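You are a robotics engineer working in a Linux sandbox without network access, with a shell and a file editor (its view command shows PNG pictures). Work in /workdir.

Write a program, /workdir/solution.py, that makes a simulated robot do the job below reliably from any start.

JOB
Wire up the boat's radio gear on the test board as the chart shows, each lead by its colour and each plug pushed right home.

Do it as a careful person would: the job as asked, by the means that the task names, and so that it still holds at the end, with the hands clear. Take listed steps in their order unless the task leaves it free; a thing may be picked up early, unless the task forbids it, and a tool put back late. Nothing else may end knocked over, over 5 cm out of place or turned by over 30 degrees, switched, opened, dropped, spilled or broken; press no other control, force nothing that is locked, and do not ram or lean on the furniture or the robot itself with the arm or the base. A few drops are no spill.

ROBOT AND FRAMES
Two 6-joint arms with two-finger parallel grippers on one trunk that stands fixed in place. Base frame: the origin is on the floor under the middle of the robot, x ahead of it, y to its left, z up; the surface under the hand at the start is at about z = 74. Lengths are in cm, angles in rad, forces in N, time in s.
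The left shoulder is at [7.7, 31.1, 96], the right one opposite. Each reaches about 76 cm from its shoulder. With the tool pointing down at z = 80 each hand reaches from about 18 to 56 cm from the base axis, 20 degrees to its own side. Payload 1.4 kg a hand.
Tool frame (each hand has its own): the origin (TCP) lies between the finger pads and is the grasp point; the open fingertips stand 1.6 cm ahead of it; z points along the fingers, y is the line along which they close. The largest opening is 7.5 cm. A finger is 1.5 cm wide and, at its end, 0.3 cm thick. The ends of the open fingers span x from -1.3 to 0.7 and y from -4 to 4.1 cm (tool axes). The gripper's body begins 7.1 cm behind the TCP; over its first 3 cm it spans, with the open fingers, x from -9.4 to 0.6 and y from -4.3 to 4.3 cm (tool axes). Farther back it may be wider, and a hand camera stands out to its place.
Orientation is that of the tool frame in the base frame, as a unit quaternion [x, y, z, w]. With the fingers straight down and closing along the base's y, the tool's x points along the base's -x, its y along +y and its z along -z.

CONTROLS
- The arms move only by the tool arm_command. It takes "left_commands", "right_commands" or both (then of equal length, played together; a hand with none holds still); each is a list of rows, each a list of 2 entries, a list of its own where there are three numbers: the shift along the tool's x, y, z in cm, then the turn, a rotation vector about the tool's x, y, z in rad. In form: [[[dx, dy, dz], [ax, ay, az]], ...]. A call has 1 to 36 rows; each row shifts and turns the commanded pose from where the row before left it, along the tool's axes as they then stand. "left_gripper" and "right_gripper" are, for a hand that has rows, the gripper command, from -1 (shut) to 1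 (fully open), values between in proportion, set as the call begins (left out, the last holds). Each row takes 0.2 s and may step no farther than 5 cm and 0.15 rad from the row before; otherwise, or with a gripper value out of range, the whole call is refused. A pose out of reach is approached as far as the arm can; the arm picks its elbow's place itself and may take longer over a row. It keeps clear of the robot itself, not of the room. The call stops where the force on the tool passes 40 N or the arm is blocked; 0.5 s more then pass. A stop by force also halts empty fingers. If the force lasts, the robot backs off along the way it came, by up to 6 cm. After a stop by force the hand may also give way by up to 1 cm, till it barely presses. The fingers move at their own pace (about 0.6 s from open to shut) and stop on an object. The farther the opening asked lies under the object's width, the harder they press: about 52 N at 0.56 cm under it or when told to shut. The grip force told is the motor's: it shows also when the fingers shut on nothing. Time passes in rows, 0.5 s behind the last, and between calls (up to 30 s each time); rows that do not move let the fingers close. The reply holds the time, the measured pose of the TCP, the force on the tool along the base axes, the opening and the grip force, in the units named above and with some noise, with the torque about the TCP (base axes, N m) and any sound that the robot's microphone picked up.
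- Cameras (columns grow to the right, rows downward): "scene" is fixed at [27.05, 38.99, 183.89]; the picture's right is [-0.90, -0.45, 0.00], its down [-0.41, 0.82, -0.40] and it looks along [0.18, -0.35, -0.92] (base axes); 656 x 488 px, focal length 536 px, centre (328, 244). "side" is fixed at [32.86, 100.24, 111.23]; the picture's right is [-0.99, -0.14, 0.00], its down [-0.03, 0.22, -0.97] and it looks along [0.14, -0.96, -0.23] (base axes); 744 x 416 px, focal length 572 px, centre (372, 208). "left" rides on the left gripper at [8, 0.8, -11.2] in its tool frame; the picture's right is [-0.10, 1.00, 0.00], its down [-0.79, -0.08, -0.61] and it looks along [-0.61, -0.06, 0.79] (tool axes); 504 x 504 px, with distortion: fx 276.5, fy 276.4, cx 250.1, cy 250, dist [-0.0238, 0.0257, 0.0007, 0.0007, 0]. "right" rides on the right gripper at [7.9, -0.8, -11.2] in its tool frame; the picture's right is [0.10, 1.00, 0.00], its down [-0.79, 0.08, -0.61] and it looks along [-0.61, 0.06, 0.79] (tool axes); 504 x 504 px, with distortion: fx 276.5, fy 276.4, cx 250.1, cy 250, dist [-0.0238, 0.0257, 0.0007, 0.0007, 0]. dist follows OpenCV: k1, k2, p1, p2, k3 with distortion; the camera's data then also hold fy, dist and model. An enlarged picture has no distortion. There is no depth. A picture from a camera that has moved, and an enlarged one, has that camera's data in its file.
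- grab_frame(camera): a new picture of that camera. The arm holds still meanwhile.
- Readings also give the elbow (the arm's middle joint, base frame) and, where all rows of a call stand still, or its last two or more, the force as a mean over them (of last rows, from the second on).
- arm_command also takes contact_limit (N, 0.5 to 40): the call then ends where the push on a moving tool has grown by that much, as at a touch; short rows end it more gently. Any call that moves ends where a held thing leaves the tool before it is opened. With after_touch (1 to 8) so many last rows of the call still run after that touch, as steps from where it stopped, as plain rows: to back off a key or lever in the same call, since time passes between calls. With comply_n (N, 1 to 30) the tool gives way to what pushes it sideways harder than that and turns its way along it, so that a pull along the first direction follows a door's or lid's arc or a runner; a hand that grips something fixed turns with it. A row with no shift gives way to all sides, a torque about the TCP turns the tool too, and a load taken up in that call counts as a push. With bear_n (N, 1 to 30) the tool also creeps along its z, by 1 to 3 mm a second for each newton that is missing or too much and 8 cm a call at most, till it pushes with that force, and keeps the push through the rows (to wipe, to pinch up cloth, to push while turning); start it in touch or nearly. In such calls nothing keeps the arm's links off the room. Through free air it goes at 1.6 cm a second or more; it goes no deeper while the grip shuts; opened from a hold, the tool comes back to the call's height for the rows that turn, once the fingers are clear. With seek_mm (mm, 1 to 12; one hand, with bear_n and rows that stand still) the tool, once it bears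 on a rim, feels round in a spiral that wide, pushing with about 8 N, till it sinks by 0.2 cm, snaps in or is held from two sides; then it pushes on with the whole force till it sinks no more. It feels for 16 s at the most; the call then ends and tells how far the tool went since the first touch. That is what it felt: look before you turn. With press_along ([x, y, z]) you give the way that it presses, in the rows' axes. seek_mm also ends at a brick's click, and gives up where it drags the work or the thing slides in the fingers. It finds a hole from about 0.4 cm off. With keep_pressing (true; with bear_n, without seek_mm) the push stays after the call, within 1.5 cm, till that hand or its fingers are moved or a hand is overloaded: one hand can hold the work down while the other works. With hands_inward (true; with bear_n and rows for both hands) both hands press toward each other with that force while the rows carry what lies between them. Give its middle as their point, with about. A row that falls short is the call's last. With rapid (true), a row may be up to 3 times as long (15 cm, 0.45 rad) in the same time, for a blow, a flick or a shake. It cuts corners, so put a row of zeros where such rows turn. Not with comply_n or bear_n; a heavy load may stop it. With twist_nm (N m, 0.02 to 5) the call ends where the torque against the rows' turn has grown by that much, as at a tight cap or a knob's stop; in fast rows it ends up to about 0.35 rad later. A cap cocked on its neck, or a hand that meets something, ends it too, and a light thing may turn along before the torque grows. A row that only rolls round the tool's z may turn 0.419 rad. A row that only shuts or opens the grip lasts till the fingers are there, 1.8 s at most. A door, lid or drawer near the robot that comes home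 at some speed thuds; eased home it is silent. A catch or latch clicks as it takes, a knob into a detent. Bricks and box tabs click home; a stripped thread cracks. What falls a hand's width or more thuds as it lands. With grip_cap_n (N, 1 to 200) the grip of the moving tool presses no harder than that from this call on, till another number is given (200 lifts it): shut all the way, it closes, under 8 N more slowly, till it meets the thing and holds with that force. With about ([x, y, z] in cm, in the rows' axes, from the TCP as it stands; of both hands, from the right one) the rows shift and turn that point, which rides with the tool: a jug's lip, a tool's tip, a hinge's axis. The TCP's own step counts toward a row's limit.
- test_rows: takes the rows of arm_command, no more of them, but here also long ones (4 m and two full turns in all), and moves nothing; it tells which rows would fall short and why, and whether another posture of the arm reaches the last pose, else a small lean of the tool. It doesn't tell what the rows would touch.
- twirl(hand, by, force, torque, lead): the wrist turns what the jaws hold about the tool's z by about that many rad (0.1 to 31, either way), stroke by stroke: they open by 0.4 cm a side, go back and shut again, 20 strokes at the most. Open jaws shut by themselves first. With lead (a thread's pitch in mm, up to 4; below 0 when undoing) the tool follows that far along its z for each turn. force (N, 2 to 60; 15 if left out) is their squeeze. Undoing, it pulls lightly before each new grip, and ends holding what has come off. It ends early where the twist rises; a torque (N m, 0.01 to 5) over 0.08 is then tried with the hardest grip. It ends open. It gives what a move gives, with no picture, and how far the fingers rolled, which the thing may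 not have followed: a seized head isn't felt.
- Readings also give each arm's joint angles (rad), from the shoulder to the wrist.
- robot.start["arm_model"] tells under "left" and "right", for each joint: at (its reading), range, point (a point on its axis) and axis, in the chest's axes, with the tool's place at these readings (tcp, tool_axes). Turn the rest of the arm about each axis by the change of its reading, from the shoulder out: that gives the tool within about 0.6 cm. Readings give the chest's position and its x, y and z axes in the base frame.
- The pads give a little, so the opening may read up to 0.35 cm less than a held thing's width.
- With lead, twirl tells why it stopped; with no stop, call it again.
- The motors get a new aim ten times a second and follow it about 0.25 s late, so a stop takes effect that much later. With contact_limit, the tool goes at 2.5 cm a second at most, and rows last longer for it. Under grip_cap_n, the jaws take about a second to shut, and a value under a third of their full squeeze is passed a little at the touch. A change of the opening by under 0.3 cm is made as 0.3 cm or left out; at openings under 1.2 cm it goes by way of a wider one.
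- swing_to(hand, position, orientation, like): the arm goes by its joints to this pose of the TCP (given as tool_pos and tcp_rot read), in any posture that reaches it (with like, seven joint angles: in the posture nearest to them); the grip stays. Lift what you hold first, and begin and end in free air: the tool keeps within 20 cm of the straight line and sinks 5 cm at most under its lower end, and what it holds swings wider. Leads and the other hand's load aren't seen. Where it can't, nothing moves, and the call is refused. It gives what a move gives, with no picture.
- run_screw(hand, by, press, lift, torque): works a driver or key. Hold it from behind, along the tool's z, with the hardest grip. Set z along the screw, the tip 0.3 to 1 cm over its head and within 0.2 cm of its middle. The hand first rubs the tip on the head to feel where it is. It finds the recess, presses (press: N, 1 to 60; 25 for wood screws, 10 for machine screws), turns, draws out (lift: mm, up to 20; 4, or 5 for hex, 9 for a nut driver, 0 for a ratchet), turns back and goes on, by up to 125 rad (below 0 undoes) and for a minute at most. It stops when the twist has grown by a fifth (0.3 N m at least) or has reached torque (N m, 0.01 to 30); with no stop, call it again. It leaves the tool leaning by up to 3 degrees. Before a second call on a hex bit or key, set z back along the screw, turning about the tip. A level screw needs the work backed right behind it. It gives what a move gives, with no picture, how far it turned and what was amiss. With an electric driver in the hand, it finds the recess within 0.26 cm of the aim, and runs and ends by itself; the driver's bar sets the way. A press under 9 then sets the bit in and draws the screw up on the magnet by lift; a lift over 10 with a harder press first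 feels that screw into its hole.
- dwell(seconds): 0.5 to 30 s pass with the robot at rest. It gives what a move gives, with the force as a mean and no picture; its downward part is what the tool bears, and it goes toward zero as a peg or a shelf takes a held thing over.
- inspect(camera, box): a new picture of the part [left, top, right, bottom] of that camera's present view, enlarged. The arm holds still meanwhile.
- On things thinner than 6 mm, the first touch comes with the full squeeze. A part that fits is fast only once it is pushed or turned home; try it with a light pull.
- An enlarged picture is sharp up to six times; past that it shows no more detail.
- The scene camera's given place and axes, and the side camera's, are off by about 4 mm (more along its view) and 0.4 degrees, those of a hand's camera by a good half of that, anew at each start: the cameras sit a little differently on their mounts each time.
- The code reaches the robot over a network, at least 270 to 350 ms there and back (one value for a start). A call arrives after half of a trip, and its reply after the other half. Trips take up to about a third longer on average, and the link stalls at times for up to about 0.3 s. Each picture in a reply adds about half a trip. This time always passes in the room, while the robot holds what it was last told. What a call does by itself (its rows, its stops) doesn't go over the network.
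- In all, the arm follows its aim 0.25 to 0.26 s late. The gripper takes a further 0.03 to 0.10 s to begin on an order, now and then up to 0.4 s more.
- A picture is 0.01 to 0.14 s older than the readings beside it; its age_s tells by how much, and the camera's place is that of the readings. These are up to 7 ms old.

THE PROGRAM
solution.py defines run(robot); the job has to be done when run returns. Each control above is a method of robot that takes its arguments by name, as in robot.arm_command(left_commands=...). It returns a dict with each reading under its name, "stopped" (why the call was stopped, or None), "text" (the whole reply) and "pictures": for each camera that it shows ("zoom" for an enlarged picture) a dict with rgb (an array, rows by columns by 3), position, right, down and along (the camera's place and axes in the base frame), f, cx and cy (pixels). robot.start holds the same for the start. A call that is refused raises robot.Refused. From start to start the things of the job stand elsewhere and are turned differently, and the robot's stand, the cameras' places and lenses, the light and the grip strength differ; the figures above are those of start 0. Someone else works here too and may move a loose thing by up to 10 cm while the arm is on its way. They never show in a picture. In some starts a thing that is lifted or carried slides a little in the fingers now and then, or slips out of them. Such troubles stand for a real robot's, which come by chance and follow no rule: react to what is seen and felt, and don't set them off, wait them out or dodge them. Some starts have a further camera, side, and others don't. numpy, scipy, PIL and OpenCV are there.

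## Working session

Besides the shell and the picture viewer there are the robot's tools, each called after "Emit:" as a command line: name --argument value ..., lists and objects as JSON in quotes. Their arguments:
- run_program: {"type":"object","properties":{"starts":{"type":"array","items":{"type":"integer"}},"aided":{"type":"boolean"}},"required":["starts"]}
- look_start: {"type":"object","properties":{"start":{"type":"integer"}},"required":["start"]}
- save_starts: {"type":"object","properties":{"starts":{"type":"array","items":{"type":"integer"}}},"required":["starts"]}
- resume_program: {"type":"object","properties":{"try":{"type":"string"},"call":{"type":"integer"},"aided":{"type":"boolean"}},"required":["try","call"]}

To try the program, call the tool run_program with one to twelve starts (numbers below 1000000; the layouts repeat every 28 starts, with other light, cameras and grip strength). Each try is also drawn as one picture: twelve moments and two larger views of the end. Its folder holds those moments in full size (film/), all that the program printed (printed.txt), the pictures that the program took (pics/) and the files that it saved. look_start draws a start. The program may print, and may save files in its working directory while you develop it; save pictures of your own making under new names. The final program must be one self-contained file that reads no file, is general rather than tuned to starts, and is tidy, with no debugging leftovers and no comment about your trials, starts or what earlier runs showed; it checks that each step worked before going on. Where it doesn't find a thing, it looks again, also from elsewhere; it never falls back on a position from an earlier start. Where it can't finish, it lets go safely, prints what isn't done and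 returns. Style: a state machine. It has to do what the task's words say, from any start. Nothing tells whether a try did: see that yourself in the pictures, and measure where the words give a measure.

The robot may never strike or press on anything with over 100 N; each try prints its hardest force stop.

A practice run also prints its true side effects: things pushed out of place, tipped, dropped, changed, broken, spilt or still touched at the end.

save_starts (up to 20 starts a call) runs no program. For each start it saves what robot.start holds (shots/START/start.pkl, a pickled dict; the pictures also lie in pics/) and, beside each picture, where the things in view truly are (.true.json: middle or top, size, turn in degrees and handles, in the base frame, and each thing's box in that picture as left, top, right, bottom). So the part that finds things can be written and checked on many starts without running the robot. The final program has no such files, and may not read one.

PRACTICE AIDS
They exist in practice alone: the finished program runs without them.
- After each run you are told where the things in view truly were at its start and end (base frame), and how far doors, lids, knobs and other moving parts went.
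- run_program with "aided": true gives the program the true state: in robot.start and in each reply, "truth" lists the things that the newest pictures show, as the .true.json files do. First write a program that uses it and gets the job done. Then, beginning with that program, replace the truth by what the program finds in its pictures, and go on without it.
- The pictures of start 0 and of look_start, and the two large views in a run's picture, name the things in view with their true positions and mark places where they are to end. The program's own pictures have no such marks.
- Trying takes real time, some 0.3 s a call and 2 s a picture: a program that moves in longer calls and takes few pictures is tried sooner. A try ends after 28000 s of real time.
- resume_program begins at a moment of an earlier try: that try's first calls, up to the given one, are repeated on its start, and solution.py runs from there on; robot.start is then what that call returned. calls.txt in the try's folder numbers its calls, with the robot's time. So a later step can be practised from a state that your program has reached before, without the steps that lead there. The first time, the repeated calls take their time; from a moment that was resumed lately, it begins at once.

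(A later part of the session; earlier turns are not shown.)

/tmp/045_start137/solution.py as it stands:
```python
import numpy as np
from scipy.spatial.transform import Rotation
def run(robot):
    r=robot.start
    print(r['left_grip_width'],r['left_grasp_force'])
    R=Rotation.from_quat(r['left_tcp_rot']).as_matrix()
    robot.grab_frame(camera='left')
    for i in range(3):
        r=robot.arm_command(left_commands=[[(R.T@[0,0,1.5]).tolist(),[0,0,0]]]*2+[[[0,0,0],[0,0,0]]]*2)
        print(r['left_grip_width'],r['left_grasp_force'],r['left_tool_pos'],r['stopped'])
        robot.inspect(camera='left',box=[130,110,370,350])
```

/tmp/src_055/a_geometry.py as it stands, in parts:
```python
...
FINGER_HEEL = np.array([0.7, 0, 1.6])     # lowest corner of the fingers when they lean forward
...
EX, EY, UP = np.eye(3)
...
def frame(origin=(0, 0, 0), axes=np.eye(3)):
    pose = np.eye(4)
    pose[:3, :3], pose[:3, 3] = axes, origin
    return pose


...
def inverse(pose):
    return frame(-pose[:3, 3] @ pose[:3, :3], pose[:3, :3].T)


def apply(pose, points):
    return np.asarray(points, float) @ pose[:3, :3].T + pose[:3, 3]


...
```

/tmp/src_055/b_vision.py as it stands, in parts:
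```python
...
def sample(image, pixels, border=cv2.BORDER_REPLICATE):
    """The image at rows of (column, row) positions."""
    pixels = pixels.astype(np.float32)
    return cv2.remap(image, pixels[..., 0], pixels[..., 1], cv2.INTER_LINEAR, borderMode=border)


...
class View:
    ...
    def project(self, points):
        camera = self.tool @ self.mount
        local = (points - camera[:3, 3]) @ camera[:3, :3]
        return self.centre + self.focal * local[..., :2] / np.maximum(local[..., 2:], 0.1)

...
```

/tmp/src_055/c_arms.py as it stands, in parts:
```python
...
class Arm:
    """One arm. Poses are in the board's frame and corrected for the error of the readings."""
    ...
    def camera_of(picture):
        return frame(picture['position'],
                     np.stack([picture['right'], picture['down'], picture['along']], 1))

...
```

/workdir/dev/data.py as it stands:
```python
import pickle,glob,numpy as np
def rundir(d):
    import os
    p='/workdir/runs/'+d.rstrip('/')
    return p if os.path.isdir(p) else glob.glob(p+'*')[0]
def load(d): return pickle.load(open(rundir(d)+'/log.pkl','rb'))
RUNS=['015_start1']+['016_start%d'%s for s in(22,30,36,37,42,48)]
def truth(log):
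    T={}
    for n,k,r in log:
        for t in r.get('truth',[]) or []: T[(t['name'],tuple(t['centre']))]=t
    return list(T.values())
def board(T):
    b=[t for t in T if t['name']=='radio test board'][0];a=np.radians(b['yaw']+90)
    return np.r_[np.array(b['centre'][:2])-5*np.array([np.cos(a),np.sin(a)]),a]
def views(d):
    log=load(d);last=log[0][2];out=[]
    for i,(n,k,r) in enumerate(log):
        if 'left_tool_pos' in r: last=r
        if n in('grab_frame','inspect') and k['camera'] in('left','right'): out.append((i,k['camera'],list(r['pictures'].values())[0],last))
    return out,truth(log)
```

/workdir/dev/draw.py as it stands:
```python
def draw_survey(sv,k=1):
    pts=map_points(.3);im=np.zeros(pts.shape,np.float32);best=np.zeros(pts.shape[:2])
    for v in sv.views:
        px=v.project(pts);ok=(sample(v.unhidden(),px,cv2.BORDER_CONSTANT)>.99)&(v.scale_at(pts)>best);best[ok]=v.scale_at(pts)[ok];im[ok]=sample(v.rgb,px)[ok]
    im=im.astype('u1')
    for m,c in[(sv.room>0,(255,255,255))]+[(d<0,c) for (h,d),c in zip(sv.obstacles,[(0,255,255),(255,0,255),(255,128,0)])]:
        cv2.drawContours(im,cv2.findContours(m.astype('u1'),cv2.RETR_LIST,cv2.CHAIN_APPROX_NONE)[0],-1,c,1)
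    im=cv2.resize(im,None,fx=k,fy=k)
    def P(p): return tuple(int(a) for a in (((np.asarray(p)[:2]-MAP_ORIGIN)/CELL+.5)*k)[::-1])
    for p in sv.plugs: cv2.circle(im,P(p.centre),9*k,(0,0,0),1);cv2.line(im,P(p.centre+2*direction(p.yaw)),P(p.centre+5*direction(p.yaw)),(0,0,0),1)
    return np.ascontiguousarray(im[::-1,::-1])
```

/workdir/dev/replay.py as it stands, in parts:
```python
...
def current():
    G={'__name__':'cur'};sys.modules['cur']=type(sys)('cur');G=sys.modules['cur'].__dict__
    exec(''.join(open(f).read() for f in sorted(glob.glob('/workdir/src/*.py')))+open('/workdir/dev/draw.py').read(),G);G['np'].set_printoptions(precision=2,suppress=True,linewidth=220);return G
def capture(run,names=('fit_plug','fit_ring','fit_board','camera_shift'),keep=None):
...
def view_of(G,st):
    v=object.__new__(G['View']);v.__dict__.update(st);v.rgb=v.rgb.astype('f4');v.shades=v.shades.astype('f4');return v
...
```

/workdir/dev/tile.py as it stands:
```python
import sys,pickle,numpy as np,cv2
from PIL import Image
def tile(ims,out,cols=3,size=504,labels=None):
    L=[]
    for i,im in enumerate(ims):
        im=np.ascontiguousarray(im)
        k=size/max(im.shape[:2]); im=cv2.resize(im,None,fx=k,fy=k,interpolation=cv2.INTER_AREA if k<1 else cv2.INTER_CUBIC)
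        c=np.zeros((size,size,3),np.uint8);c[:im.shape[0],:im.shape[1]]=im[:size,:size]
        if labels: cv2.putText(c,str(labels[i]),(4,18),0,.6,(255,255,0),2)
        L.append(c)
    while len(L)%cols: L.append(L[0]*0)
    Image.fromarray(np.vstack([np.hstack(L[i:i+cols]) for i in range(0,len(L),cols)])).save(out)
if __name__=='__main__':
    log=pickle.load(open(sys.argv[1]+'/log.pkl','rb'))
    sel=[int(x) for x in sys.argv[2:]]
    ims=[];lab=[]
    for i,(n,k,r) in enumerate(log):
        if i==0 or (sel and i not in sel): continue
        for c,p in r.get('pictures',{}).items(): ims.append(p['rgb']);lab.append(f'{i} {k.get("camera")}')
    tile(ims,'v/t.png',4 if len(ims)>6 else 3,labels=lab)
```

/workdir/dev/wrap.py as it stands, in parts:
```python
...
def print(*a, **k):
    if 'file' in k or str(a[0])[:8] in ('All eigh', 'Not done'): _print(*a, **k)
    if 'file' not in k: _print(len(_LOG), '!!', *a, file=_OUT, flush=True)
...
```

View /workdir/v/t.png

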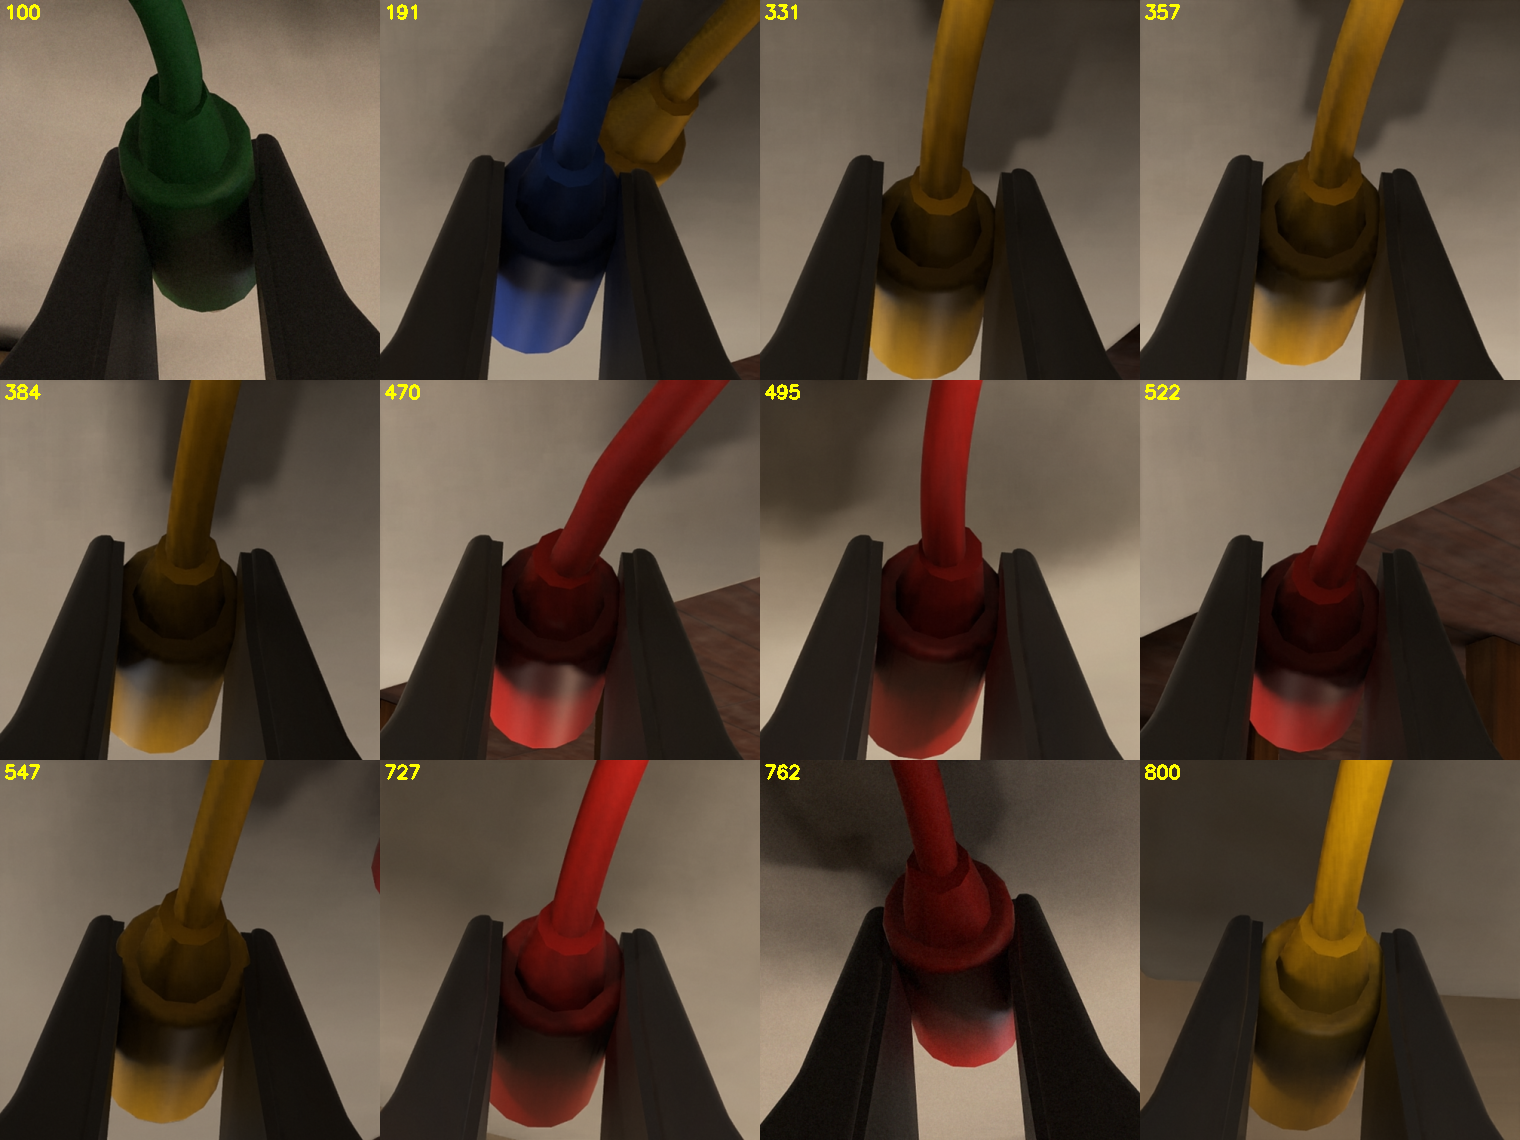

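```bash
cd /workdir && cat src/c_arms.py; grep -E ' (cam|shift|view|board) ' runs/055_start389/dev.txt | head -20 | cut -c1-220
```

```text
# ---------------------------------------------------------------------------- the arms
class Setback(Exception):
    """A step did not work; the job lets go, looks again and goes on."""


class Stop(Setback):
    """The robot ended a move because it met too much force."""


class Arm:
    """One arm. Poses are in the board's frame and corrected for the error of the readings."""

    def __init__(self, rig, side):
        self.rig, self.side = rig, side
        self.skew = np.eye(4)                 # from the hand as read to the hand as it is
        self.aim = self.joints
        self.opening = FULL_OPENING
        self.white = None
        self.camera_shifts = [np.zeros(3)]    # estimates of the camera's place on its mount
        self.camera_mount = inverse(self.reading) @ self.camera_of(rig.reply['pictures'][side])
        self.lens = rig.reply['pictures'][side]

    @staticmethod
    def camera_of(picture):
        return frame(picture['position'],
                     np.stack([picture['right'], picture['down'], picture['along']], 1))

    @property
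    def joints(self):
        return np.delete(np.array(self.rig.reply[self.side + '_joint angles'], float), 2)

    @property
    def reading(self):
        return frame(self.rig.reply[self.side + '_tool_pos'],
                     Rotation.from_quat(self.rig.reply[self.side + '_tcp_rot']).as_matrix())

    @property
    def pose(self):
        return inverse(self.rig.board) @ self.reading @ self.skew

    @property
    def width(self):
        return self.rig.reply[self.side + '_grip_width']

    @property
    def support(self):
        """The upward force on the hand."""
        return self.rig.reply[self.side + '_contact_force'][2]

    @property
    def trailing(self):
        """How far the hand is from its aim."""
        return np.linalg.norm((tool_pose(self.side, self.aim) - self.reading)[:3, 3])

    def solve(self, pose):
        return joints_for(self.side, self.rig.board @ pose @ inverse(self.skew))

    def room_before_stand(self, reading):
        """How much nearer the robot lets the camera come to its own stand."""
        x, y, z = (reading @ self.camera_mount)[:3, 3]
        beyond = np.array([x - max(0, 2.5 - abs(y) / 5), z]) - STAND_CORNER
        return np.linalg.norm(beyond.clip(0)) - 5.4

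    def margin(self, *poses):
        """The least room in these poses: of the joints, of the camera before the stand, and
        of the hand and the elbow beside the wall."""
        margins = []
        for pose in poses:
            joints = self.solve(pose)
            stand = self.room_before_stand(self.rig.board @ pose @ inverse(self.skew))
            sides = apply(self.rig.board @ pose, HAND_EXTREMES[:, :3])[:, 1] - HAND_EXTREMES[:, 3]
            margins += [joint_margin(joints), (stand + 0.7) / 10,
                        (sides.min() - self.rig.wall + 0.5) / 10,
                        (elbow_y(self.side, joints) - self.rig.wall - 7) / 6]
        return min(margins)

    def lag_at(self, pose):
        """What to add to the aim to make up for falling short of this pose."""
        return np.clip(self.solve(pose) - joints_for(self.side, self.reading), -0.1, 0.1)

    def push(self, pose, tool_point, force):
        return deflection(self.side, self.solve(pose), tool_point, self.rig.board[:3, :3] @ force)

    def swing(self, pose):
        """Goes by the joints through free air."""
        joints = np.clip(self.solve(pose), JOINT_MIN + 0.03, JOINT_MAX - 0.03)
        goal = tool_pose(self.side, joints)
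        self.rig.call('swing_to', hand=self.side, position=goal[:3, 3].tolist(),
                      orientation=Rotation.from_matrix(goal[:3, :3]).as_quat().tolist(),
                      like=np.insert(joints, 2, 0).tolist())
        self.aim = joints

    def track(self, poses, step=3.0, lag=0.0):
        """Aims, row by row, along straight lines from the present aim through the poses;
        step is the rows' length, for all lines or for each."""
        last = inverse(self.rig.board) @ tool_pose(self.side, self.aim - lag) @ self.skew
        aims = []
        for pose, length in zip(poses, np.broadcast_to(step, len(poses))):
            move = inverse(last) @ pose
            count = int(max(np.linalg.norm(move[:3, 3]), np.linalg.norm(rotation_of(move)) * 25)
                        / length) + 1
            aims += [np.clip(self.solve(between(last, pose, (row + 1) / count)) + lag,
                             JOINT_MIN + 0.01, JOINT_MAX - 0.01) for row in range(count)]
            last = pose
        return aims

    def move(self, *poses, step=3.0, lag=0.0, rest=2):
        aims = self.track(poses, step, lag)
        self.rig.play({self: aims + aims[-1:] * rest})

    def tow(self, poses, most_lag):
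        """Moves in short legs, as long as the hand trails its aim by no more than this."""
        aims = self.track(poses, 2.2)
        for first in range(0, len(aims), 3):
            self.rig.play({self: aims[first:first + 3]})
            dev('tow', self.trailing, self.pose[:3, 3].round(0), self.rig.reply[self.side + '_contact_force'])  # dev
            if self.trailing > most_lag:
                self.aim = self.joints
                raise Setback('the lead is caught')

    def set_opening(self, opening):
        self.opening = opening
        self.rig.play({self: [self.aim] * 4})

    def box_round(self, points, radius):
        """The square part of the camera's picture that shows these points and what is near."""
        local = apply(inverse(self.pose @ self.camera_mount), points)
        scales = self.lens['f'] / local[:, 2:].clip(1)
        low = ((local[:, :2] - radius) * scales).min(0)
        high = ((local[:, :2] + radius) * scales).max(0)
        half, size = min(max(high - low) / 2, 240), np.array(self.lens['rgb'].shape[1::-1])
        middle = np.clip([self.lens['cx'], self.lens['cy']] + (low + high) / 2, half, size - half)
        return np.r_[middle - half, middle + half].round().astype(int).tolist()

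    def look(self, points=None, radius=None):
        """A picture from the hand's camera: all of it, or what lies round these points."""
        if points is None:
            picture = self.rig.call('grab_frame', camera=self.side)['pictures'][self.side]
        else:
            box = self.box_round(points, radius)
            picture = self.rig.call('inspect', camera=self.side, box=box)['pictures']['zoom']
        if self.white is None:
            self.white = table_shade(picture['rgb'])
        mount = inverse(self.reading) @ self.camera_of(picture)
        view = View(picture, mount, self.pose, self.width, self.white)
        shift = camera_shift(view) if points is not None and self.width > 2 else None
        dev('camera shift', shift) if self.width > 2 else 0  # dev
        if shift is not None and np.linalg.norm(shift) < 0.55:
            self.camera_shifts.append(shift)
        view.mount = frame(np.median(self.camera_shifts, 0)) @ mount
        return view

    def believe(self, pose):
        """Takes the hand to be at this pose."""
        self.skew = inverse(self.reading) @ self.rig.board @ pose


class Rig:
    """The robot: its newest readings, both arms, and where the board stands before it."""

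    def __init__(self, robot):
        self.robot, self.reply = robot, robot.start
        self.heard = ''
        self.board = on_table(50, -5, 0)      # a first guess, to aim the cameras by
        self.walls = []                       # each look's estimate of the right-hand wall's y
        self.wall = -np.inf
        self.arms = [Arm(self, side) for side in SIDES]

    def other(self, arm):
        return self.arms[arm is self.arms[0]]

    def call(self, control, **arguments):
        try:
            reply = getattr(self.robot, control)(**arguments)
        except self.robot.Refused as refusal:
            raise Setback(f'{control} was refused: {refusal}') from refusal
        self.heard += str(reply.get('heard') or '')
        if 'left_tool_pos' in reply:
            self.reply = reply
        if reply.get('stopped'):
            for arm in self.arms:
                arm.aim = arm.joints
            raise Stop(f'{control} stopped: {reply["stopped"]}')
        return reply

    def play(self, tracks):
        """Plays equally long lists of joint aims, one for each moving arm."""
        rows = {arm: [] for arm in tracks}
        poses = {arm: [tool_pose(arm.side, aim) for aim in [arm.aim] + aims]
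                 for arm, aims in tracks.items()}
        for index in range(len(next(iter(tracks.values())))):
            pairs = {arm: path[index:index + 2] for arm, path in poses.items()}
            moves = [inverse(start) @ end for start, end in pairs.values()]
            count = int(max(max(np.linalg.norm(move[:3, 3]) / 4.8,
                                np.linalg.norm(rotation_of(move)) / 0.145) for move in moves)) + 1
            for (arm, pair), part in product(pairs.items(), range(count)):
                move = inverse(between(*pair, part / count)) @ between(*pair, (part + 1) / count)
                rows[arm].append([move[:3, 3].tolist(), rotation_of(move).tolist()])
        for arm, aims in tracks.items():
            arm.aim = aims[-1]
        for first in range(0, len(next(iter(rows.values()))), 36):
            arguments = {}
            for arm in tracks:
                arguments[arm.side + '_commands'] = rows[arm][first:first + 36]
                arguments[arm.side + '_gripper'] = 2 * arm.opening / FULL_OPENING - 1
            self.call('arm_command', **arguments)


4 view left 0.88
5 view right 0.85
5 board [49.91  0.48] -1.32 skews [ 0.12 -0.29 -0.25  1.39  0.12  1.15] [-0.15  0.21  0.28 -0.57 -0.52  3.44]
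10 camera shift None
30 view left 0.87
31 view right 0.84
31 board [49.89  0.57] -1.59 skews [ 0.11  0.01 -0.    1.64 -0.78  1.26] [ 0.01 -0.07  0.84 -0.85 -0.78  3.55]
36 camera shift None
68 view left 0.89
69 view right 0.86
69 board [51.24  1.27] -4.09 skews [ 0.06 -0.03  0.15  1.13 -1.72  1.39] [ 0.02  0.04  1.31 -1.15 -1.6   3.51]
74 camera shift None
100 view left 0.88
101 view right 0.87
101 board [51.33  1.28] -3.75 skews [ 0.01  0.11  0.13  1.17 -1.87  1.03] [ 0.08 -0.07  1.46 -1.52 -1.82  2.79]
106 camera shift None
144 view left 0.88
145 view right 0.85
145 board [51.38  1.4 ] -3.75 skews [-0.03  0.02 -0.09  1.02 -1.64  1.06] [ 0.06  0.04  1.47 -1.54 -1.88  2.76]
150 camera shift None
```

```bash
cd /workdir && for r in runs/05[145]_* runs/047_*; do [ -f $r/dev.txt ] || continue; echo "$(basename $r) noshow $(grep -c 'does not show between' $r/dev.txt) badly $(grep -c 'sits badly' $r/dev.txt) shiftNone $(grep -c 'camera shift None' $r/dev.txt)/$(grep -c 'camera shift' $r/dev.txt) calls $(grep END $r/dev.txt | cut -d' ' -f1) log $(ls $r/log.pkl 2>/dev/null | wc -l)"; done; cat dev/replay.py; cat dev/wrap.py | head -120
```

```text
051_start196 noshow 1 badly 0 shiftNone 5/15 calls 490 log 1
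051_start198 noshow 0 badly 0 shiftNone 1/12 calls 400 log 1
051_start199 noshow 0 badly 0 shiftNone 5/13 calls 427 log 1
051_start200 noshow 0 badly 0 shiftNone 7/11 calls 375 log 1
051_start201 noshow 0 badly 0 shiftNone 3/11 calls 391 log 1
051_start209 noshow 0 badly 0 shiftNone 6/11 calls 419 log 1
051_start210 noshow 0 badly 0 shiftNone 3/13 calls 468 log 1
051_start212 noshow 0 badly 0 shiftNone 5/12 calls 456 log 1
051_start216 noshow 1 badly 0 shiftNone 5/13 calls 428 log 1
051_start217 noshow 0 badly 0 shiftNone 6/11 calls 394 log 1
051_start220 noshow 0 badly 0 shiftNone 6/16 calls 558 log 1
051_start221 noshow 0 badly 0 shiftNone 15/26 calls 788 log 1
054_start225 noshow 0 badly 0 shiftNone 7/14 calls 480 log 1
054_start230 noshow 0 badly 0 shiftNone 13/17 calls 564 log 1
054_start231 noshow 0 badly 0 shiftNone 9/11 calls 390 log 1
054_start232 noshow 1 badly 0 shiftNone 7/12 calls 416 log 1
054_start233 noshow 0 badly 0 shiftNone 5/14 calls 496 log 1
054_start234 noshow 0 badly 0 shiftNone 2/11 calls 384 log 1
054_start235 noshow 0 badly 0 shiftNone 5/12 calls 407 log 1
054_start236 noshow 0 badly 0 shiftNone 4/12 calls 417 log 1
054_start239 noshow 0 badly 0 shiftNone 2/9 calls 380 log 1
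054_start241 noshow 0 badly 1 shiftNone 4/12 calls 407 log 1
054_start242 noshow 0 badly 0 shiftNone 4/12 calls 457 log 1
054_start243 noshow 0 badly 0 shiftNone 7/11 calls 398 log 1
055_start256 noshow 0 badly 0 shiftNone 5/11 calls 378 log 1
055_start260 noshow 0 badly 0 shiftNone 7/13 calls 457 log 1
055_start264 noshow 0 badly 0 shiftNone 2/11 calls 378 log 1
055_start265 noshow 0 badly 0 shiftNone 5/11 calls 400 log 1
055_start267 noshow 0 badly 0 shiftNone 4/11 calls 374 log 1
055_start268 noshow 0 badly 0 shiftNone 3/11 calls 372 log 1
055_start273 noshow 0 badly 1 shiftNone 8/12 calls 410 log 1
055_start274 noshow 1 badly 0 shiftNone 7/17 calls 532 log 1
055_start275 noshow 0 badly 0 shiftNone 8/12 calls 401 log 1
055_start278 noshow 1 badly 0 shiftNone 5/13 calls 426 log 1
055_start279 noshow 0 badly 1 shiftNone 8/14 calls 629 log 1
055_start389 noshow 12 badly 3 shiftNone 23/26 calls 754 log 1
047_start153 noshow 0 badly 0 shiftNone 4/13 calls 461 log 1
047_start154 noshow 0 badly 0 shiftNone 7/20 calls 614 log 1
047_start155 noshow 0 badly 0 shiftNone 4/11 calls 421 log 1
047_start156 noshow 0 badly 0 shiftNone 6/12 calls 516 log 1
047_start159 noshow 0 badly 1 shiftNone 13/17 calls 568 log 1
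047_start161 noshow 1 badly 0 shiftNone 10/13 calls 440 log 1
047_start164 noshow 1 badly 0 shiftNone 8/14 calls 450 log 1
047_start167 noshow 0 badly 0 shiftNone 7/13 calls 486 log 1
047_start169 noshow 0 badly 1 shiftNone 8/14 calls 479 log 1
047_start171 noshow 0 badly 1 shiftNone 4/12 calls 441 log 1
047_start172 noshow 0 badly 0 shiftNone 2/13 calls 450 log 1
047_start174 noshow 2 badly 0 shiftNone 6/22 calls 733 log 1
"""capture(run) replays a run's own solution.py against its log; returns [(call, fn, view-state, args, kw, result)]"""
import sys,os,glob,pickle,copy,io,contextlib
sys.path.insert(0,'/workdir/dev')
from data import load,rundir
from tile import tile
def current():
    G={'__name__':'cur'};sys.modules['cur']=type(sys)('cur');G=sys.modules['cur'].__dict__
    exec(''.join(open(f).read() for f in sorted(glob.glob('/workdir/src/*.py')))+open('/workdir/dev/draw.py').read(),G);G['np'].set_printoptions(precision=2,suppress=True,linewidth=220);return G
def capture(run,names=('fit_plug','fit_ring','fit_board','camera_shift'),keep=None):
    d=rundir(run);log=load(run);cwd=os.getcwd();os.makedirs('/tmp/rp',exist_ok=True);os.chdir('/tmp/rp')
    sys.modules['old']=type(sys)('old');G=sys.modules['old'].__dict__;exec(open(d+'/solution.py').read(),G);out=[];n=[0]
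    class Ref(Exception): pass
    class R:
        start=log[0][2];Refused=Ref
        def __getattr__(s,name):
            def f(**k):
                n[0]+=1
                if n[0]>=len(log) or log[n[0]][0]!=name or (keep and n[0]>max(keep)): raise KeyboardInterrupt
                return log[n[0]][2]
            return f
    def wrap(name):
        f=G[name]
        def g(view,*a,**k):
            if keep is not None and n[0] not in keep: return f(view,*a,**k)
            st=dict(view.__dict__);st['rgb']=st['rgb'].astype('f2');st['shades']=st['shades'].astype('f2');r=f(view,*a,**k);out.append((n[0],name,st,a,k,r));return r
        G[name]=g
    for x in names: wrap(x)
    G['dev_survey']=G['dev_state']=lambda *a:0
    try:
        with contextlib.redirect_stdout(io.StringIO()): G['run'](R())
    except KeyboardInterrupt: pass
    os.chdir(cwd);return out
def cached(run):
    f=f'/tmp/cap_{run}.pkl'
    if not os.path.exists(f): pickle.dump(capture(run),open(f,'wb'))
    return pickle.load(open(f,'rb'))
def view_of(G,st):
    v=object.__new__(G['View']);v.__dict__.update(st);v.rgb=v.rgb.astype('f4');v.shades=v.shades.astype('f4');return v
def dots(im,px,c,r=1.2):
    import cv2
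    for p in px: cv2.circle(im,(int(p[0]*16),int(p[1]*16)),int(r*16),c,-1,cv2.LINE_AA,4)
def refit(G,rec,gain=1.5):
    np=G['np'];n,name,st,a,k,r0=rec;v=view_of(G,st);im=np.clip(v.rgb*gain,0,255).astype('u1');r=G[name](v,*a,**k)
    if name=='fit_plug': dots(im,G['plug_outline'](v,r[0])[1],(0,255,255))
    if name=='fit_ring': t=np.arange(36)/36*6.283;dots(im,v.project(r[0]+G['RING_RADIUS']*np.stack([0*t,np.cos(t),np.sin(t)],1)),(0,255,255))
    if name=='fit_board':
        P,q,nn,ok=G['match_board_edges'](v,v.unhidden(),.25);dots(im,v.project(P[~ok]),(255,0,255),.8);dots(im,v.project(P[ok]),(0,255,0),.8)
    return r,im,v


# ======================= dev only =======================
import pickle as _pk, time as _tm, traceback as _tb
np.set_printoptions(precision=2, suppress=True, linewidth=220)
_LOG = []; _OUT = open('dev.txt', 'w'); _T0 = _tm.time(); _NS = [0]
class _P(_pk.Pickler):
    def persistent_id(s, o): return o.__name__ if isinstance(o, type) and globals().get(o.__name__) is o and o.__module__ == __name__ else None
    def reducer_override(s, o):
        if type(o).__module__ == __name__ and not isinstance(o, type): return object.__new__, (type(o),), o.__dict__
        return NotImplemented
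class U(_pk.Unpickler):
    def persistent_load(s, n): return globals()[n]
class _Stub: pass
def dev(*a):
    print(len(_LOG), *[('%.2f' % x if isinstance(x, (float, np.floating)) else x) for x in a], file=_OUT, flush=True)
def dev_state(job, state):
    dev('==', state.__name__, 'real %.0f' % (_tm.time() - _T0), 't', job.rig.reply.get('time_s'))
    if state.__name__ in ('look_over', 'choose', 'line_up'):
        r = job.rig.robot; job.rig.robot = None; sv = job.survey
        if state.__name__ == 'look_over' and sv: job.survey = _Stub(); job.survey.shades = sv.shades.astype(np.float16)
        if state.__name__ == 'look_over' or DEV_FULL: _P(open('state%d.pkl' % len(_LOG), 'wb')).dump((job, state.__name__))
        job.rig.robot = r; job.survey = sv
def dev_survey(job):
    from PIL import Image
    Image.fromarray(draw_survey(job.survey)).save('map%02d.png' % _NS[0]); _NS[0] += 1
    b = job.rig.board
    dev('board', b[:2, 3], np.degrees(rotation_of(b)[2]), 'skews', *[np.r_[a.skew[:3, 3], np.degrees(rotation_of(a.skew))] for a in job.rig.arms])
    dev('plugs', *['%s(%.1f,%.1f,%.0f|%.2f)' % (p.colour[0], *p.centre[:2], np.degrees(p.yaw), p.score) for p in job.survey.plugs], 'seated', list(job.seated))
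def dev_task(t):
    g = t.grip
    dev('TASK', t.piece.colour, t.piece.centre[:2], np.degrees(t.piece.yaw).round(), g.arm.side, np.degrees([g.pitch, g.roll, g.twist]), g.backward, g.opening, 'cost', t.cost, 'socket', t.socket, t.spot and ('spot', t.spot.centre[:2], round(np.degrees(t.spot.yaw))), t.summits and np.round(t.summits).tolist(), t.piece.remainder or None)
def dev_peek(job):
    if not DEV_PEEK: return
    for c in ('scene', 'side'):
        if c in job.rig.robot.start['pictures']:
            r = job.rig.robot.grab_frame(camera=c)
            dev('peek', *['%s%s%.0f' % (t['name'][0], apply(inverse(job.rig.board), t['centre']), t['yaw'] + 90) for t in r.get('truth', []) if t['name'] == job.task.piece.colour + ' plug'])
class _Robot:
    def __init__(s, r): s.r = r; s.start = r.start; s.Refused = r.Refused
    def __getattr__(s, n):
        def f(**k):
            try: r = getattr(s.r, n)(**k)
            except s.Refused as e: dev('REFUSED', n, e); raise
            _LOG.append((n, k, dict(r)))
            if r.get('stopped'): dev('STOPPED', n, r['stopped'])
            if r.get('heard'): dev('heard', r['heard'])
            return r
        return f
_print = print
def print(*a, **k):
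    if 'file' in k or str(a[0])[:8] in ('All eigh', 'Not done'): _print(*a, **k)
    if 'file' not in k: _print(len(_LOG), '!!', *a, file=_OUT, flush=True)
MOST_ROUNDS = min(MOST_ROUNDS, 26)
def run(robot):
    r = _Robot(robot)
    try:
        if DEV_RESUME:
            job, st = U(open(DEV_RESUME, 'rb')).load(); job.rig.robot = r
            for k, v in vars(Job.__new__(Job)).items(): job.__dict__.setdefault(k, v)
            if job.survey is True: job.survey = _Stub(); job.survey.shades = np.zeros((280, 540, 3))
            if job.survey: job.survey.shades = job.survey.shades.astype(np.float32)
            job.rig.heard += globals().get('DEV_HEARD', '')
            job.run(getattr(job, st))
        else: Job(r).run()
    except Exception: dev(_tb.format_exc()); _print(_tb.format_exc()[-600:])
    dev('END real %.0f' % (_tm.time() - _T0))
    _pk.dump([('start', {}, dict(robot.start))] + _LOG, open('log.pkl', 'wb'))
```

```bash
cd /workdir && cat src/a_geometry.py; df -h /workdir | tail -1
```

```text
"""Wires the radio gear on the test board: finds the board and the leads with the hand
cameras, takes each plug, and pushes it home while the other hand holds the board down."""
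from dataclasses import dataclass, replace
from itertools import product

import cv2
import numpy as np
from scipy import ndimage
from scipy.optimize import least_squares
from scipy.spatial.transform import Rotation

# ---------------------------------------------------------------------------- the things
# Board frame: origin on the table under the middle of the socket face, x into the board,
# y to the left, z up. Lengths are in cm, angles in rad, forces in N.
TABLE_HEIGHT = 74.0
BOARD_BOXES = np.array([              # least and greatest corner
    [0, -26.5, 0.3, 10.0, 26.5, 2.1],     # wooden base
    [0, 20.85, 2.1, 7.5, 25.7, 7.05],     # servo
    [0, 9.7, 2.1, 6.6, 19.4, 6.6],        # receiver
    [0, -6.6, 2.1, 7.5, 8.1, 7.0],        # controller
    [0, -18.05, 2.1, 7.0, -8.1, 6.8],     # battery
    [0, -25.75, 2.1, 7.5, -19.8, 6.5]])   # motor
BOARD_FITTINGS = np.array([
    [5.0, 21.0, 7.0, 7.5, 25.5, 8.3],     # servo horn
    [4.7, 10.5, 6.6, 6.3, 13.5, 12.5],    # aerial
    [4.0, -3.0, 7.0, 7.5, 4.5, 8.2],      # cooling fins
    [3.2, -24.2, 6.5, 10.0, -21.4, 9.4]])  # motor can
SOCKET_HEIGHT = 3.7
RING_RADIUS = 0.611
CHART = {                             # each lead's two sockets, by their y
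    'blue': (12.0, 5.8),                  # receiver THROTTLE, controller SIGNAL
    'yellow': (0.8, -22.65),              # controller MOTOR, motor INPUT
    'green': (23.2, 17.0),                # servo INPUT, receiver RUDDER
    'red': (-4.2, -13.05)}                # controller BATTERY, battery OUTPUT
PIN_LENGTH = {'yellow': 1.0, 'blue': 1.4, 'green': 1.4, 'red': 1.0}
CORD_LENGTH = {'yellow': 37.0, 'blue': 32.0, 'green': 32.0, 'red': 32.0}
BODY_LENGTH, BODY_RADIUS, RELIEF_LENGTH, CORD_RADIUS = 2.7, 0.6, 0.9, 0.19

# Colours as (log brightness, log red/green, log blue/green), relative to the table's.
LEAD_SHADES = {'yellow': (0.25, -1.1), 'blue': (-0.5, 0.8), 'green': (-0.7, -0.45),
               'red': (1.25, -0.03)}
BOARD_SHADES = np.array([             # each box's sides, each box's top, then the table
    [-0.92, 0.23, -0.37], [-1.3, 0.02, -0.02], [-1.0, 0, 0], [-1.1, 0.6, -0.05],
    [-1.14, -0.16, 0.33], [-1.27, -0.13, -0.15],
    [-0.6, 0.19, -0.29], [-0.6, 0, 0.03], [-0.27, -0.04, 0.07], [-0.66, 0.85, -0.09],
    [-0.54, -0.49, 0.59], [-0.8, -0.28, -0.25], [-0.25, 0, 0]])
SHADE_WEIGHTS = np.array([0.35, 1, 1])

# ---------------------------------------------------------------------------- the robot
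SIDES = {'left': 1, 'right': -1}
JOINT_MIN = np.array([-2.583, -1.536, 0.035, -1.536, 0.035, -2.059])
JOINT_MAX = np.array([3.019, 2.059, 3.054, 1.536, 3.107, 2.059])
JOINT_STIFFNESS = np.array([8000, 8000, 8000, 1000, 1000, 1000.0])      # N cm / rad
UPPER_ARM, FOREARM, FOREARM_BEND = 26.4, 25.224, np.arctan2(6, 24.5)
FULL_OPENING = 7.5
FINGER_HEEL = np.array([0.7, 0, 1.6])     # lowest corner of the fingers when they lean forward
FINGER_SECTIONS = [(1.6, -0.8, 0.3), (-1, -2.7, 0.95), (-3, -4.2, 1.8),      # z, front x,
                   (-5.3, -6.8, 2.6), (-7, -9.4, 2.6)]                       # thickness
STAND_CORNER = np.array([14.0, 85.5])      # x and z of the front top edge of the robot's stand
HAND_EXTREMES = np.array([[8, 0, -11.2, 2.5], [-4.4, 0, -16.6, 5], [-9.4, 4.3, -8, 0.5],
                          [-9.4, -4.3, -8, 0.5]])     # camera, wrist, body: centre and radius
SKEW_PIVOT = np.array([0, 0, -5.0])       # the readings' angular error turns about here

EX, EY, UP = np.eye(3)
rad = np.radians


# ---------------------------------------------------------------------------- geometry
def unit(v):
    return v / np.maximum(np.linalg.norm(v, axis=-1, keepdims=True), 1e-9)


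def wrap(angle):
    return (angle + np.pi) % (2 * np.pi) - np.pi


def direction(yaw, rise=0.0):
    return np.array([np.cos(yaw) * np.cos(rise), np.sin(yaw) * np.cos(rise), np.sin(rise)])


def frame(origin=(0, 0, 0), axes=np.eye(3)):
    pose = np.eye(4)
    pose[:3, :3], pose[:3, 3] = axes, origin
    return pose


def turned(rotation_vector):
    return frame(axes=cv2.Rodrigues(np.asarray(rotation_vector, float))[0])


def inverse(pose):
    return frame(-pose[:3, 3] @ pose[:3, :3], pose[:3, :3].T)


def apply(pose, points):
    return np.asarray(points, float) @ pose[:3, :3].T + pose[:3, 3]


def rotation_of(pose):
    return Rotation.from_matrix(pose[:3, :3]).as_rotvec()


def on_table(x, y, yaw):
    return frame([x, y, TABLE_HEIGHT]) @ turned(UP * yaw)


def hand_pose(point, yaw, pitch, roll=0.0, tool_point=(0, 0, 0)):
    """The fingers point down, lean forward by pitch and sideways by roll, head along yaw,
    and have tool_point at point."""
    return (frame(point) @ turned(UP * yaw) @ turned(EX * roll) @ turned(EY * (np.pi - pitch))
            @ frame(-np.asarray(tool_point, float)))


def between(start, end, share):
    """The pose part of the way along the straight line from start to end."""
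    pose = start @ turned(share * rotation_of(inverse(start) @ end))
    pose[:3, 3] = (1 - share) * start[:3, 3] + share * end[:3, 3]
    return pose


def robust(errors):
    """Residuals for least squares in which outliers count little."""
    return np.sign(errors) * np.sqrt(np.log1p(errors ** 2))


def best_fit(residuals, start, scale=1.0):
    """Least squares from a start, for unknowns that may be off by about `scale`."""
    start = np.asarray(start, float)
    step = least_squares(lambda step: residuals(start + step * scale), np.zeros(len(start))).x
    return start + step * scale


# ---------------------------------------------------------------------------- kinematics
def tool_pose(side, joints):
    sign = SIDES[side]
    out = direction(-sign * joints[0])
    across = np.cross(UP, out)

    def link(angle):
        return np.sin(angle) * out + np.cos(angle) * UP

    last = link(joints[1:4].sum())
    wrist = (np.array([6, 30 * sign, 96]) + 2 * out + UPPER_ARM * link(joints[1])
             + FOREARM * link(joints[1] + joints[2] - FOREARM_BEND) + 7.4 * last)
    z = np.sin(joints[4]) * last - sign * np.cos(joints[4]) * across
    level = np.cross(across, last)
    x = np.cos(joints[5]) * level - sign * np.sin(joints[5]) * np.cross(z, level)
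    return frame(wrist + 4.4 * x + 16.63 * z, np.stack([x, np.cross(z, x), z], 1))


def elbow_y(side, joints):
    return SIDES[side] * (30 - np.sin(joints[0]) * (2 + UPPER_ARM * np.sin(joints[1])))


def joints_for(side, pose):
    """Joint angles for a tool pose; beyond the arm's length they fall outside their range."""
    sign = SIDES[side]
    x, z = pose[:3, 0], pose[:3, 2]
    wrist = pose[:3, 3] - 4.4 * x - 16.63 * z - [6, 30 * sign, 96]
    bearing = np.arctan2(wrist[1], wrist[0])
    out = direction(bearing)
    across = np.array([-out[1], out[0], 0])
    last = unit(z - (z @ across) * across)
    ahead, high = (wrist - 7.4 * last) @ out - 2, (wrist - 7.4 * last)[2]
    cosine = (ahead ** 2 + high ** 2 - UPPER_ARM ** 2 - FOREARM ** 2) / (2 * UPPER_ARM * FOREARM)
    bend = np.arccos(np.clip(cosine, -1, 1))
    shoulder = np.arctan2(ahead, high) - np.arctan2(FOREARM * np.sin(bend),
                                                    UPPER_ARM + FOREARM * np.cos(bend))
    elbow = bend + FOREARM_BEND
    tilt = np.arctan2(last @ out, last[2]) % (2 * np.pi) - shoulder - elbow
    level = last[2] * out - (last @ out) * UP
    roll = np.arctan2(np.linalg.det([level, x, z]), level @ x)
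    return np.array([-sign * bearing, shoulder, elbow, tilt,
                     np.arccos(np.clip(-sign * (z @ across), -1, 1)), -sign * roll])


def joint_margin(joints):
    """How far the joints are from their limits and the elbow from being straight."""
    return min((joints - JOINT_MIN).min(), (JOINT_MAX - joints).min(),
               (joints[2] - FOREARM_BEND - 0.2) / 2)


def deflection(side, joints, tool_point, force):
    """How far the soft joints have to be aimed beyond their place to exert a force."""
    place = apply(tool_pose(side, joints), tool_point)
    torques = [(apply(tool_pose(side, joints + 1e-5 * axis), tool_point) - place) @ force / 1e-5
               for axis in np.eye(6)]
    return np.array(torques) / JOINT_STIFFNESS


/dev/vda        252G   21G   61G  26% /
```

```bash
cd /workdir && cat > /tmp/cap1.py <<'E'
import sys,pickle,os;sys.path.insert(0,'/workdir/dev')
from replay import *
for run in sys.argv[1:]:
    f=f'/tmp/hc_{run}.pkl'
    if os.path.exists(f): continue
    out=capture(run,names=('fit_plug','camera_shift'))
    out=[r for r in out if r[1]=='camera_shift' or r[4].get('held')]
    pickle.dump(out,open(f,'wb'));print(run,len(out),flush=True)
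E
time python /tmp/cap1.py 055_start389; ls -la /tmp/hc_*; grep -E 'camera shift' runs/055_start389/dev.txt | tr '\n' ';'
```

```text
055_start389 69
-rw-r--r-- 1 agent agent 210374162 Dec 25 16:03 /tmp/hc_055_start389.pkl
10 camera shift None;36 camera shift None;74 camera shift None;106 camera shift None;150 camera shift None;188 camera shift [ 0.27 -0.06 -0.12];219 camera shift [ 0.25 -0.09 -0.15];253 camera shift None;278 camera shift None;303 camera shift None;328 camera shift None;353 camera shift None;387 camera shift None;410 camera shift None;435 camera shift None;459 camera shift None;485 camera shift None;509 camera shift None;533 camera shift None;557 camera shift None;582 camera shift None;607 camera shift None;635 camera shift None;659 camera shift None;695 camera shift [ 0.3   0.14 -0.21];729 camera shift None;
real	1m31.499s
user	1m26.407s
sys	0m3.974s
```

```bash
cd /workdir && cat > /tmp/cs1.py <<'E'
import sys,pickle;sys.path.insert(0,'/workdir/dev')
from replay import *
G=current();np=G['np'];globals().update({k:G[k] for k in 'sample apply FINGER_HEEL EY ndimage'.split()})
R=pickle.load(open('/tmp/hc_%s.pkl'%sys.argv[1],'rb'))
ims=[];lab=[]
for rec in R:
    if rec[1]!='camera_shift': continue
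    v=view_of(G,rec[2])
    offsets = np.arange(-0.9, 0.9, 0.02)
    grid = np.stack(np.broadcast_arrays(0, offsets, offsets[:, None]), -1)
    heels = FINGER_HEEL + np.outer([1, -1], EY) * (v.opening / 2 + 0.15)
    row=[];info=[]
    for heel in heels:
        px=v.project(apply(v.tool, heel + grid))
        level = sample(v.shades[..., 0], px)
        dark, light = np.percentile(level, [4, 75])
        parts, _ = ndimage.label(level < (dark + light) / 2)
        finger = parts == np.bincount(parts[0][parts[0] > 0], minlength=2).argmax()
        end = np.count_nonzero(finger.sum(1) > 4)
        info.append((round(float(light-dark),2),end,int(finger[max(0,end-8)].sum())))
        row.append(np.clip(sample(v.rgb,px)*1.6,0,255).astype('u1'))
    print(rec[0],'R' if v.mount[1,3]<0 else 'L',info,rec[5],v.opening)
    ims.append(np.vstack([np.hstack(row[::-1])]*2));lab.append(str(rec[0]))
tile(ims,'/workdir/v/t.png',7,size=200,labels=lab)
E
python /tmp/cs1.py 055_start389
```

```text
10 R [(0.15, np.int64(6), 16), (0.28, np.int64(84), 15)] None 3.18
36 L [(0.79, np.int64(19), 15), (0.85, np.int64(24), 16)] None 3.18
74 L [(1.63, np.int64(31), 14), (1.62, np.int64(34), 34)] None 3.18
106 L [(1.05, np.int64(35), 15), (0.65, np.int64(34), 15)] None 3.18
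150 R [(0.1, np.int64(61), 70), (0.12, np.int64(2), 5)] None 3.18
188 L [(1.25, np.int64(28), 15), (1.23, np.int64(27), 15)] [ 0.27 -0.06 -0.12] 3.18
219 L [(1.11, np.int64(31), 14), (1.06, np.int64(30), 15)] [ 0.25 -0.09 -0.15] 3.18
253 R [(0.13, np.int64(2), 7), (0.22, np.int64(90), 21)] None 3.18
278 R [(2.06, np.int64(69), 9), (0.09, np.int64(90), 34)] None 3.18
303 R [(0.06, np.int64(66), 35), (0.18, np.int64(90), 79)] None 3.18
328 R [(0.07, np.int64(0), 4), (0.04, np.int64(2), 8)] None 3.18
353 R [(1.82, np.int64(38), 50), (0.04, np.int64(70), 13)] None 3.18
387 R [(0.09, np.int64(56), 15), (0.2, np.int64(90), 20)] None 3.18
410 R [(0.21, np.int64(31), 19), (0.12, np.int64(90), 45)] None 3.18
435 R [(0.05, np.int64(90), 65), (0.04, np.int64(27), 38)] None 3.18
459 R [(0.23, np.int64(60), 14), (0.09, np.int64(90), 59)] None 3.18
485 R [(0.06, np.int64(84), 31), (0.05, np.int64(90), 20)] None 3.18
509 R [(0.45, np.int64(90), 15), (1.7, np.int64(90), 14)] None 3.18
533 R [(0.36, np.int64(35), 31), (0.2, np.int64(6), 15)] None 3.18
557 R [(0.35, np.int64(0), 4), (0.25, np.int64(40), 42)] None 3.18
582 R [(1.95, np.int64(81), 9), (0.03, np.int64(90), 18)] None 3.18
607 R [(0.02, np.int64(6), 7), (0.02, np.int64(90), 38)] None 3.18
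635 R [(0.03, np.int64(35), 26), (0.27, np.int64(48), 17)] None 3.18
659 R [(0.05, np.int64(28), 18), (0.12, np.int64(8), 17)] None 3.18
695 L [(1.7, np.int64(30), 14), (1.53, np.int64(29), 15)] [ 0.3   0.14 -0.21] 2.42
729 R [(0.42, np.int64(50), 60), (0.18, np.int64(3), 8)] None 3.18
```

View /workdir/v/t.png

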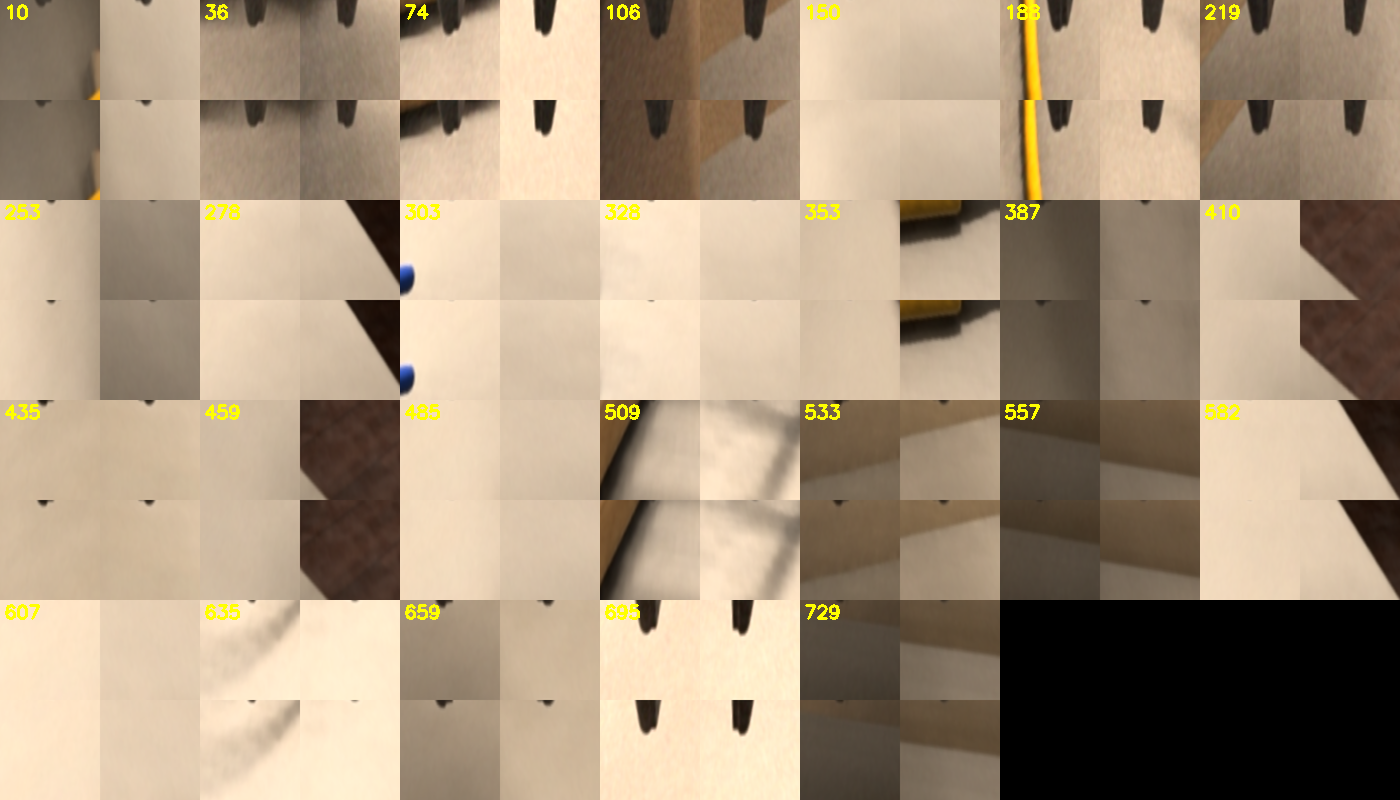

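```bash
cd /workdir && cat > /tmp/cs2.py <<'E'
import sys,pickle,glob,os;sys.path.insert(0,'/workdir/dev')
from replay import *
G=current();np=G['np'];globals().update({k:G[k] for k in 'frame inverse Rotation View Arm table_shade'.split()})
out={}
for d in sorted(glob.glob('/workdir/runs/0[45][1457]_start*')):
    if not os.path.exists(d+'/log.pkl'): continue
    log=pickle.load(open(d+'/log.pkl','rb'));last=log[0][2];recs=[]
    for i,(n,k,r) in enumerate(log):
        if 'left_tool_pos' in r: last=r
        if n=='inspect' and k['camera'] in('left','right') and last[k['camera']+'_grip_width']>2:
            s=k['camera'];p=r['pictures']['zoom']
            reading=frame(last[s+'_tool_pos'],Rotation.from_quat(last[s+'_tcp_rot']).as_matrix())
            import cv2
            recs.append((i,s,cv2.imencode('.jpg',p['rgb'],[cv2.IMWRITE_JPEG_QUALITY,98])[1],{a:p[a] for a in('f','cx','cy')},inverse(reading)@Arm.camera_of(p),last[s+'_grip_width']))
    out[os.path.basename(d)]=recs;del log
pickle.dump(out,open('/tmp/hov.pkl','wb'));print(len(out),sum(map(len,out.values())))
E
time python /tmp/cs2.py; ls -la /tmp/hov.pkl
```

```text
64 814
-rw-r--r-- 1 agent agent 68005159 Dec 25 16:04 /tmp/hov.pkl
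real	0m6.934s
user	0m3.367s
sys	0m2.551s
```

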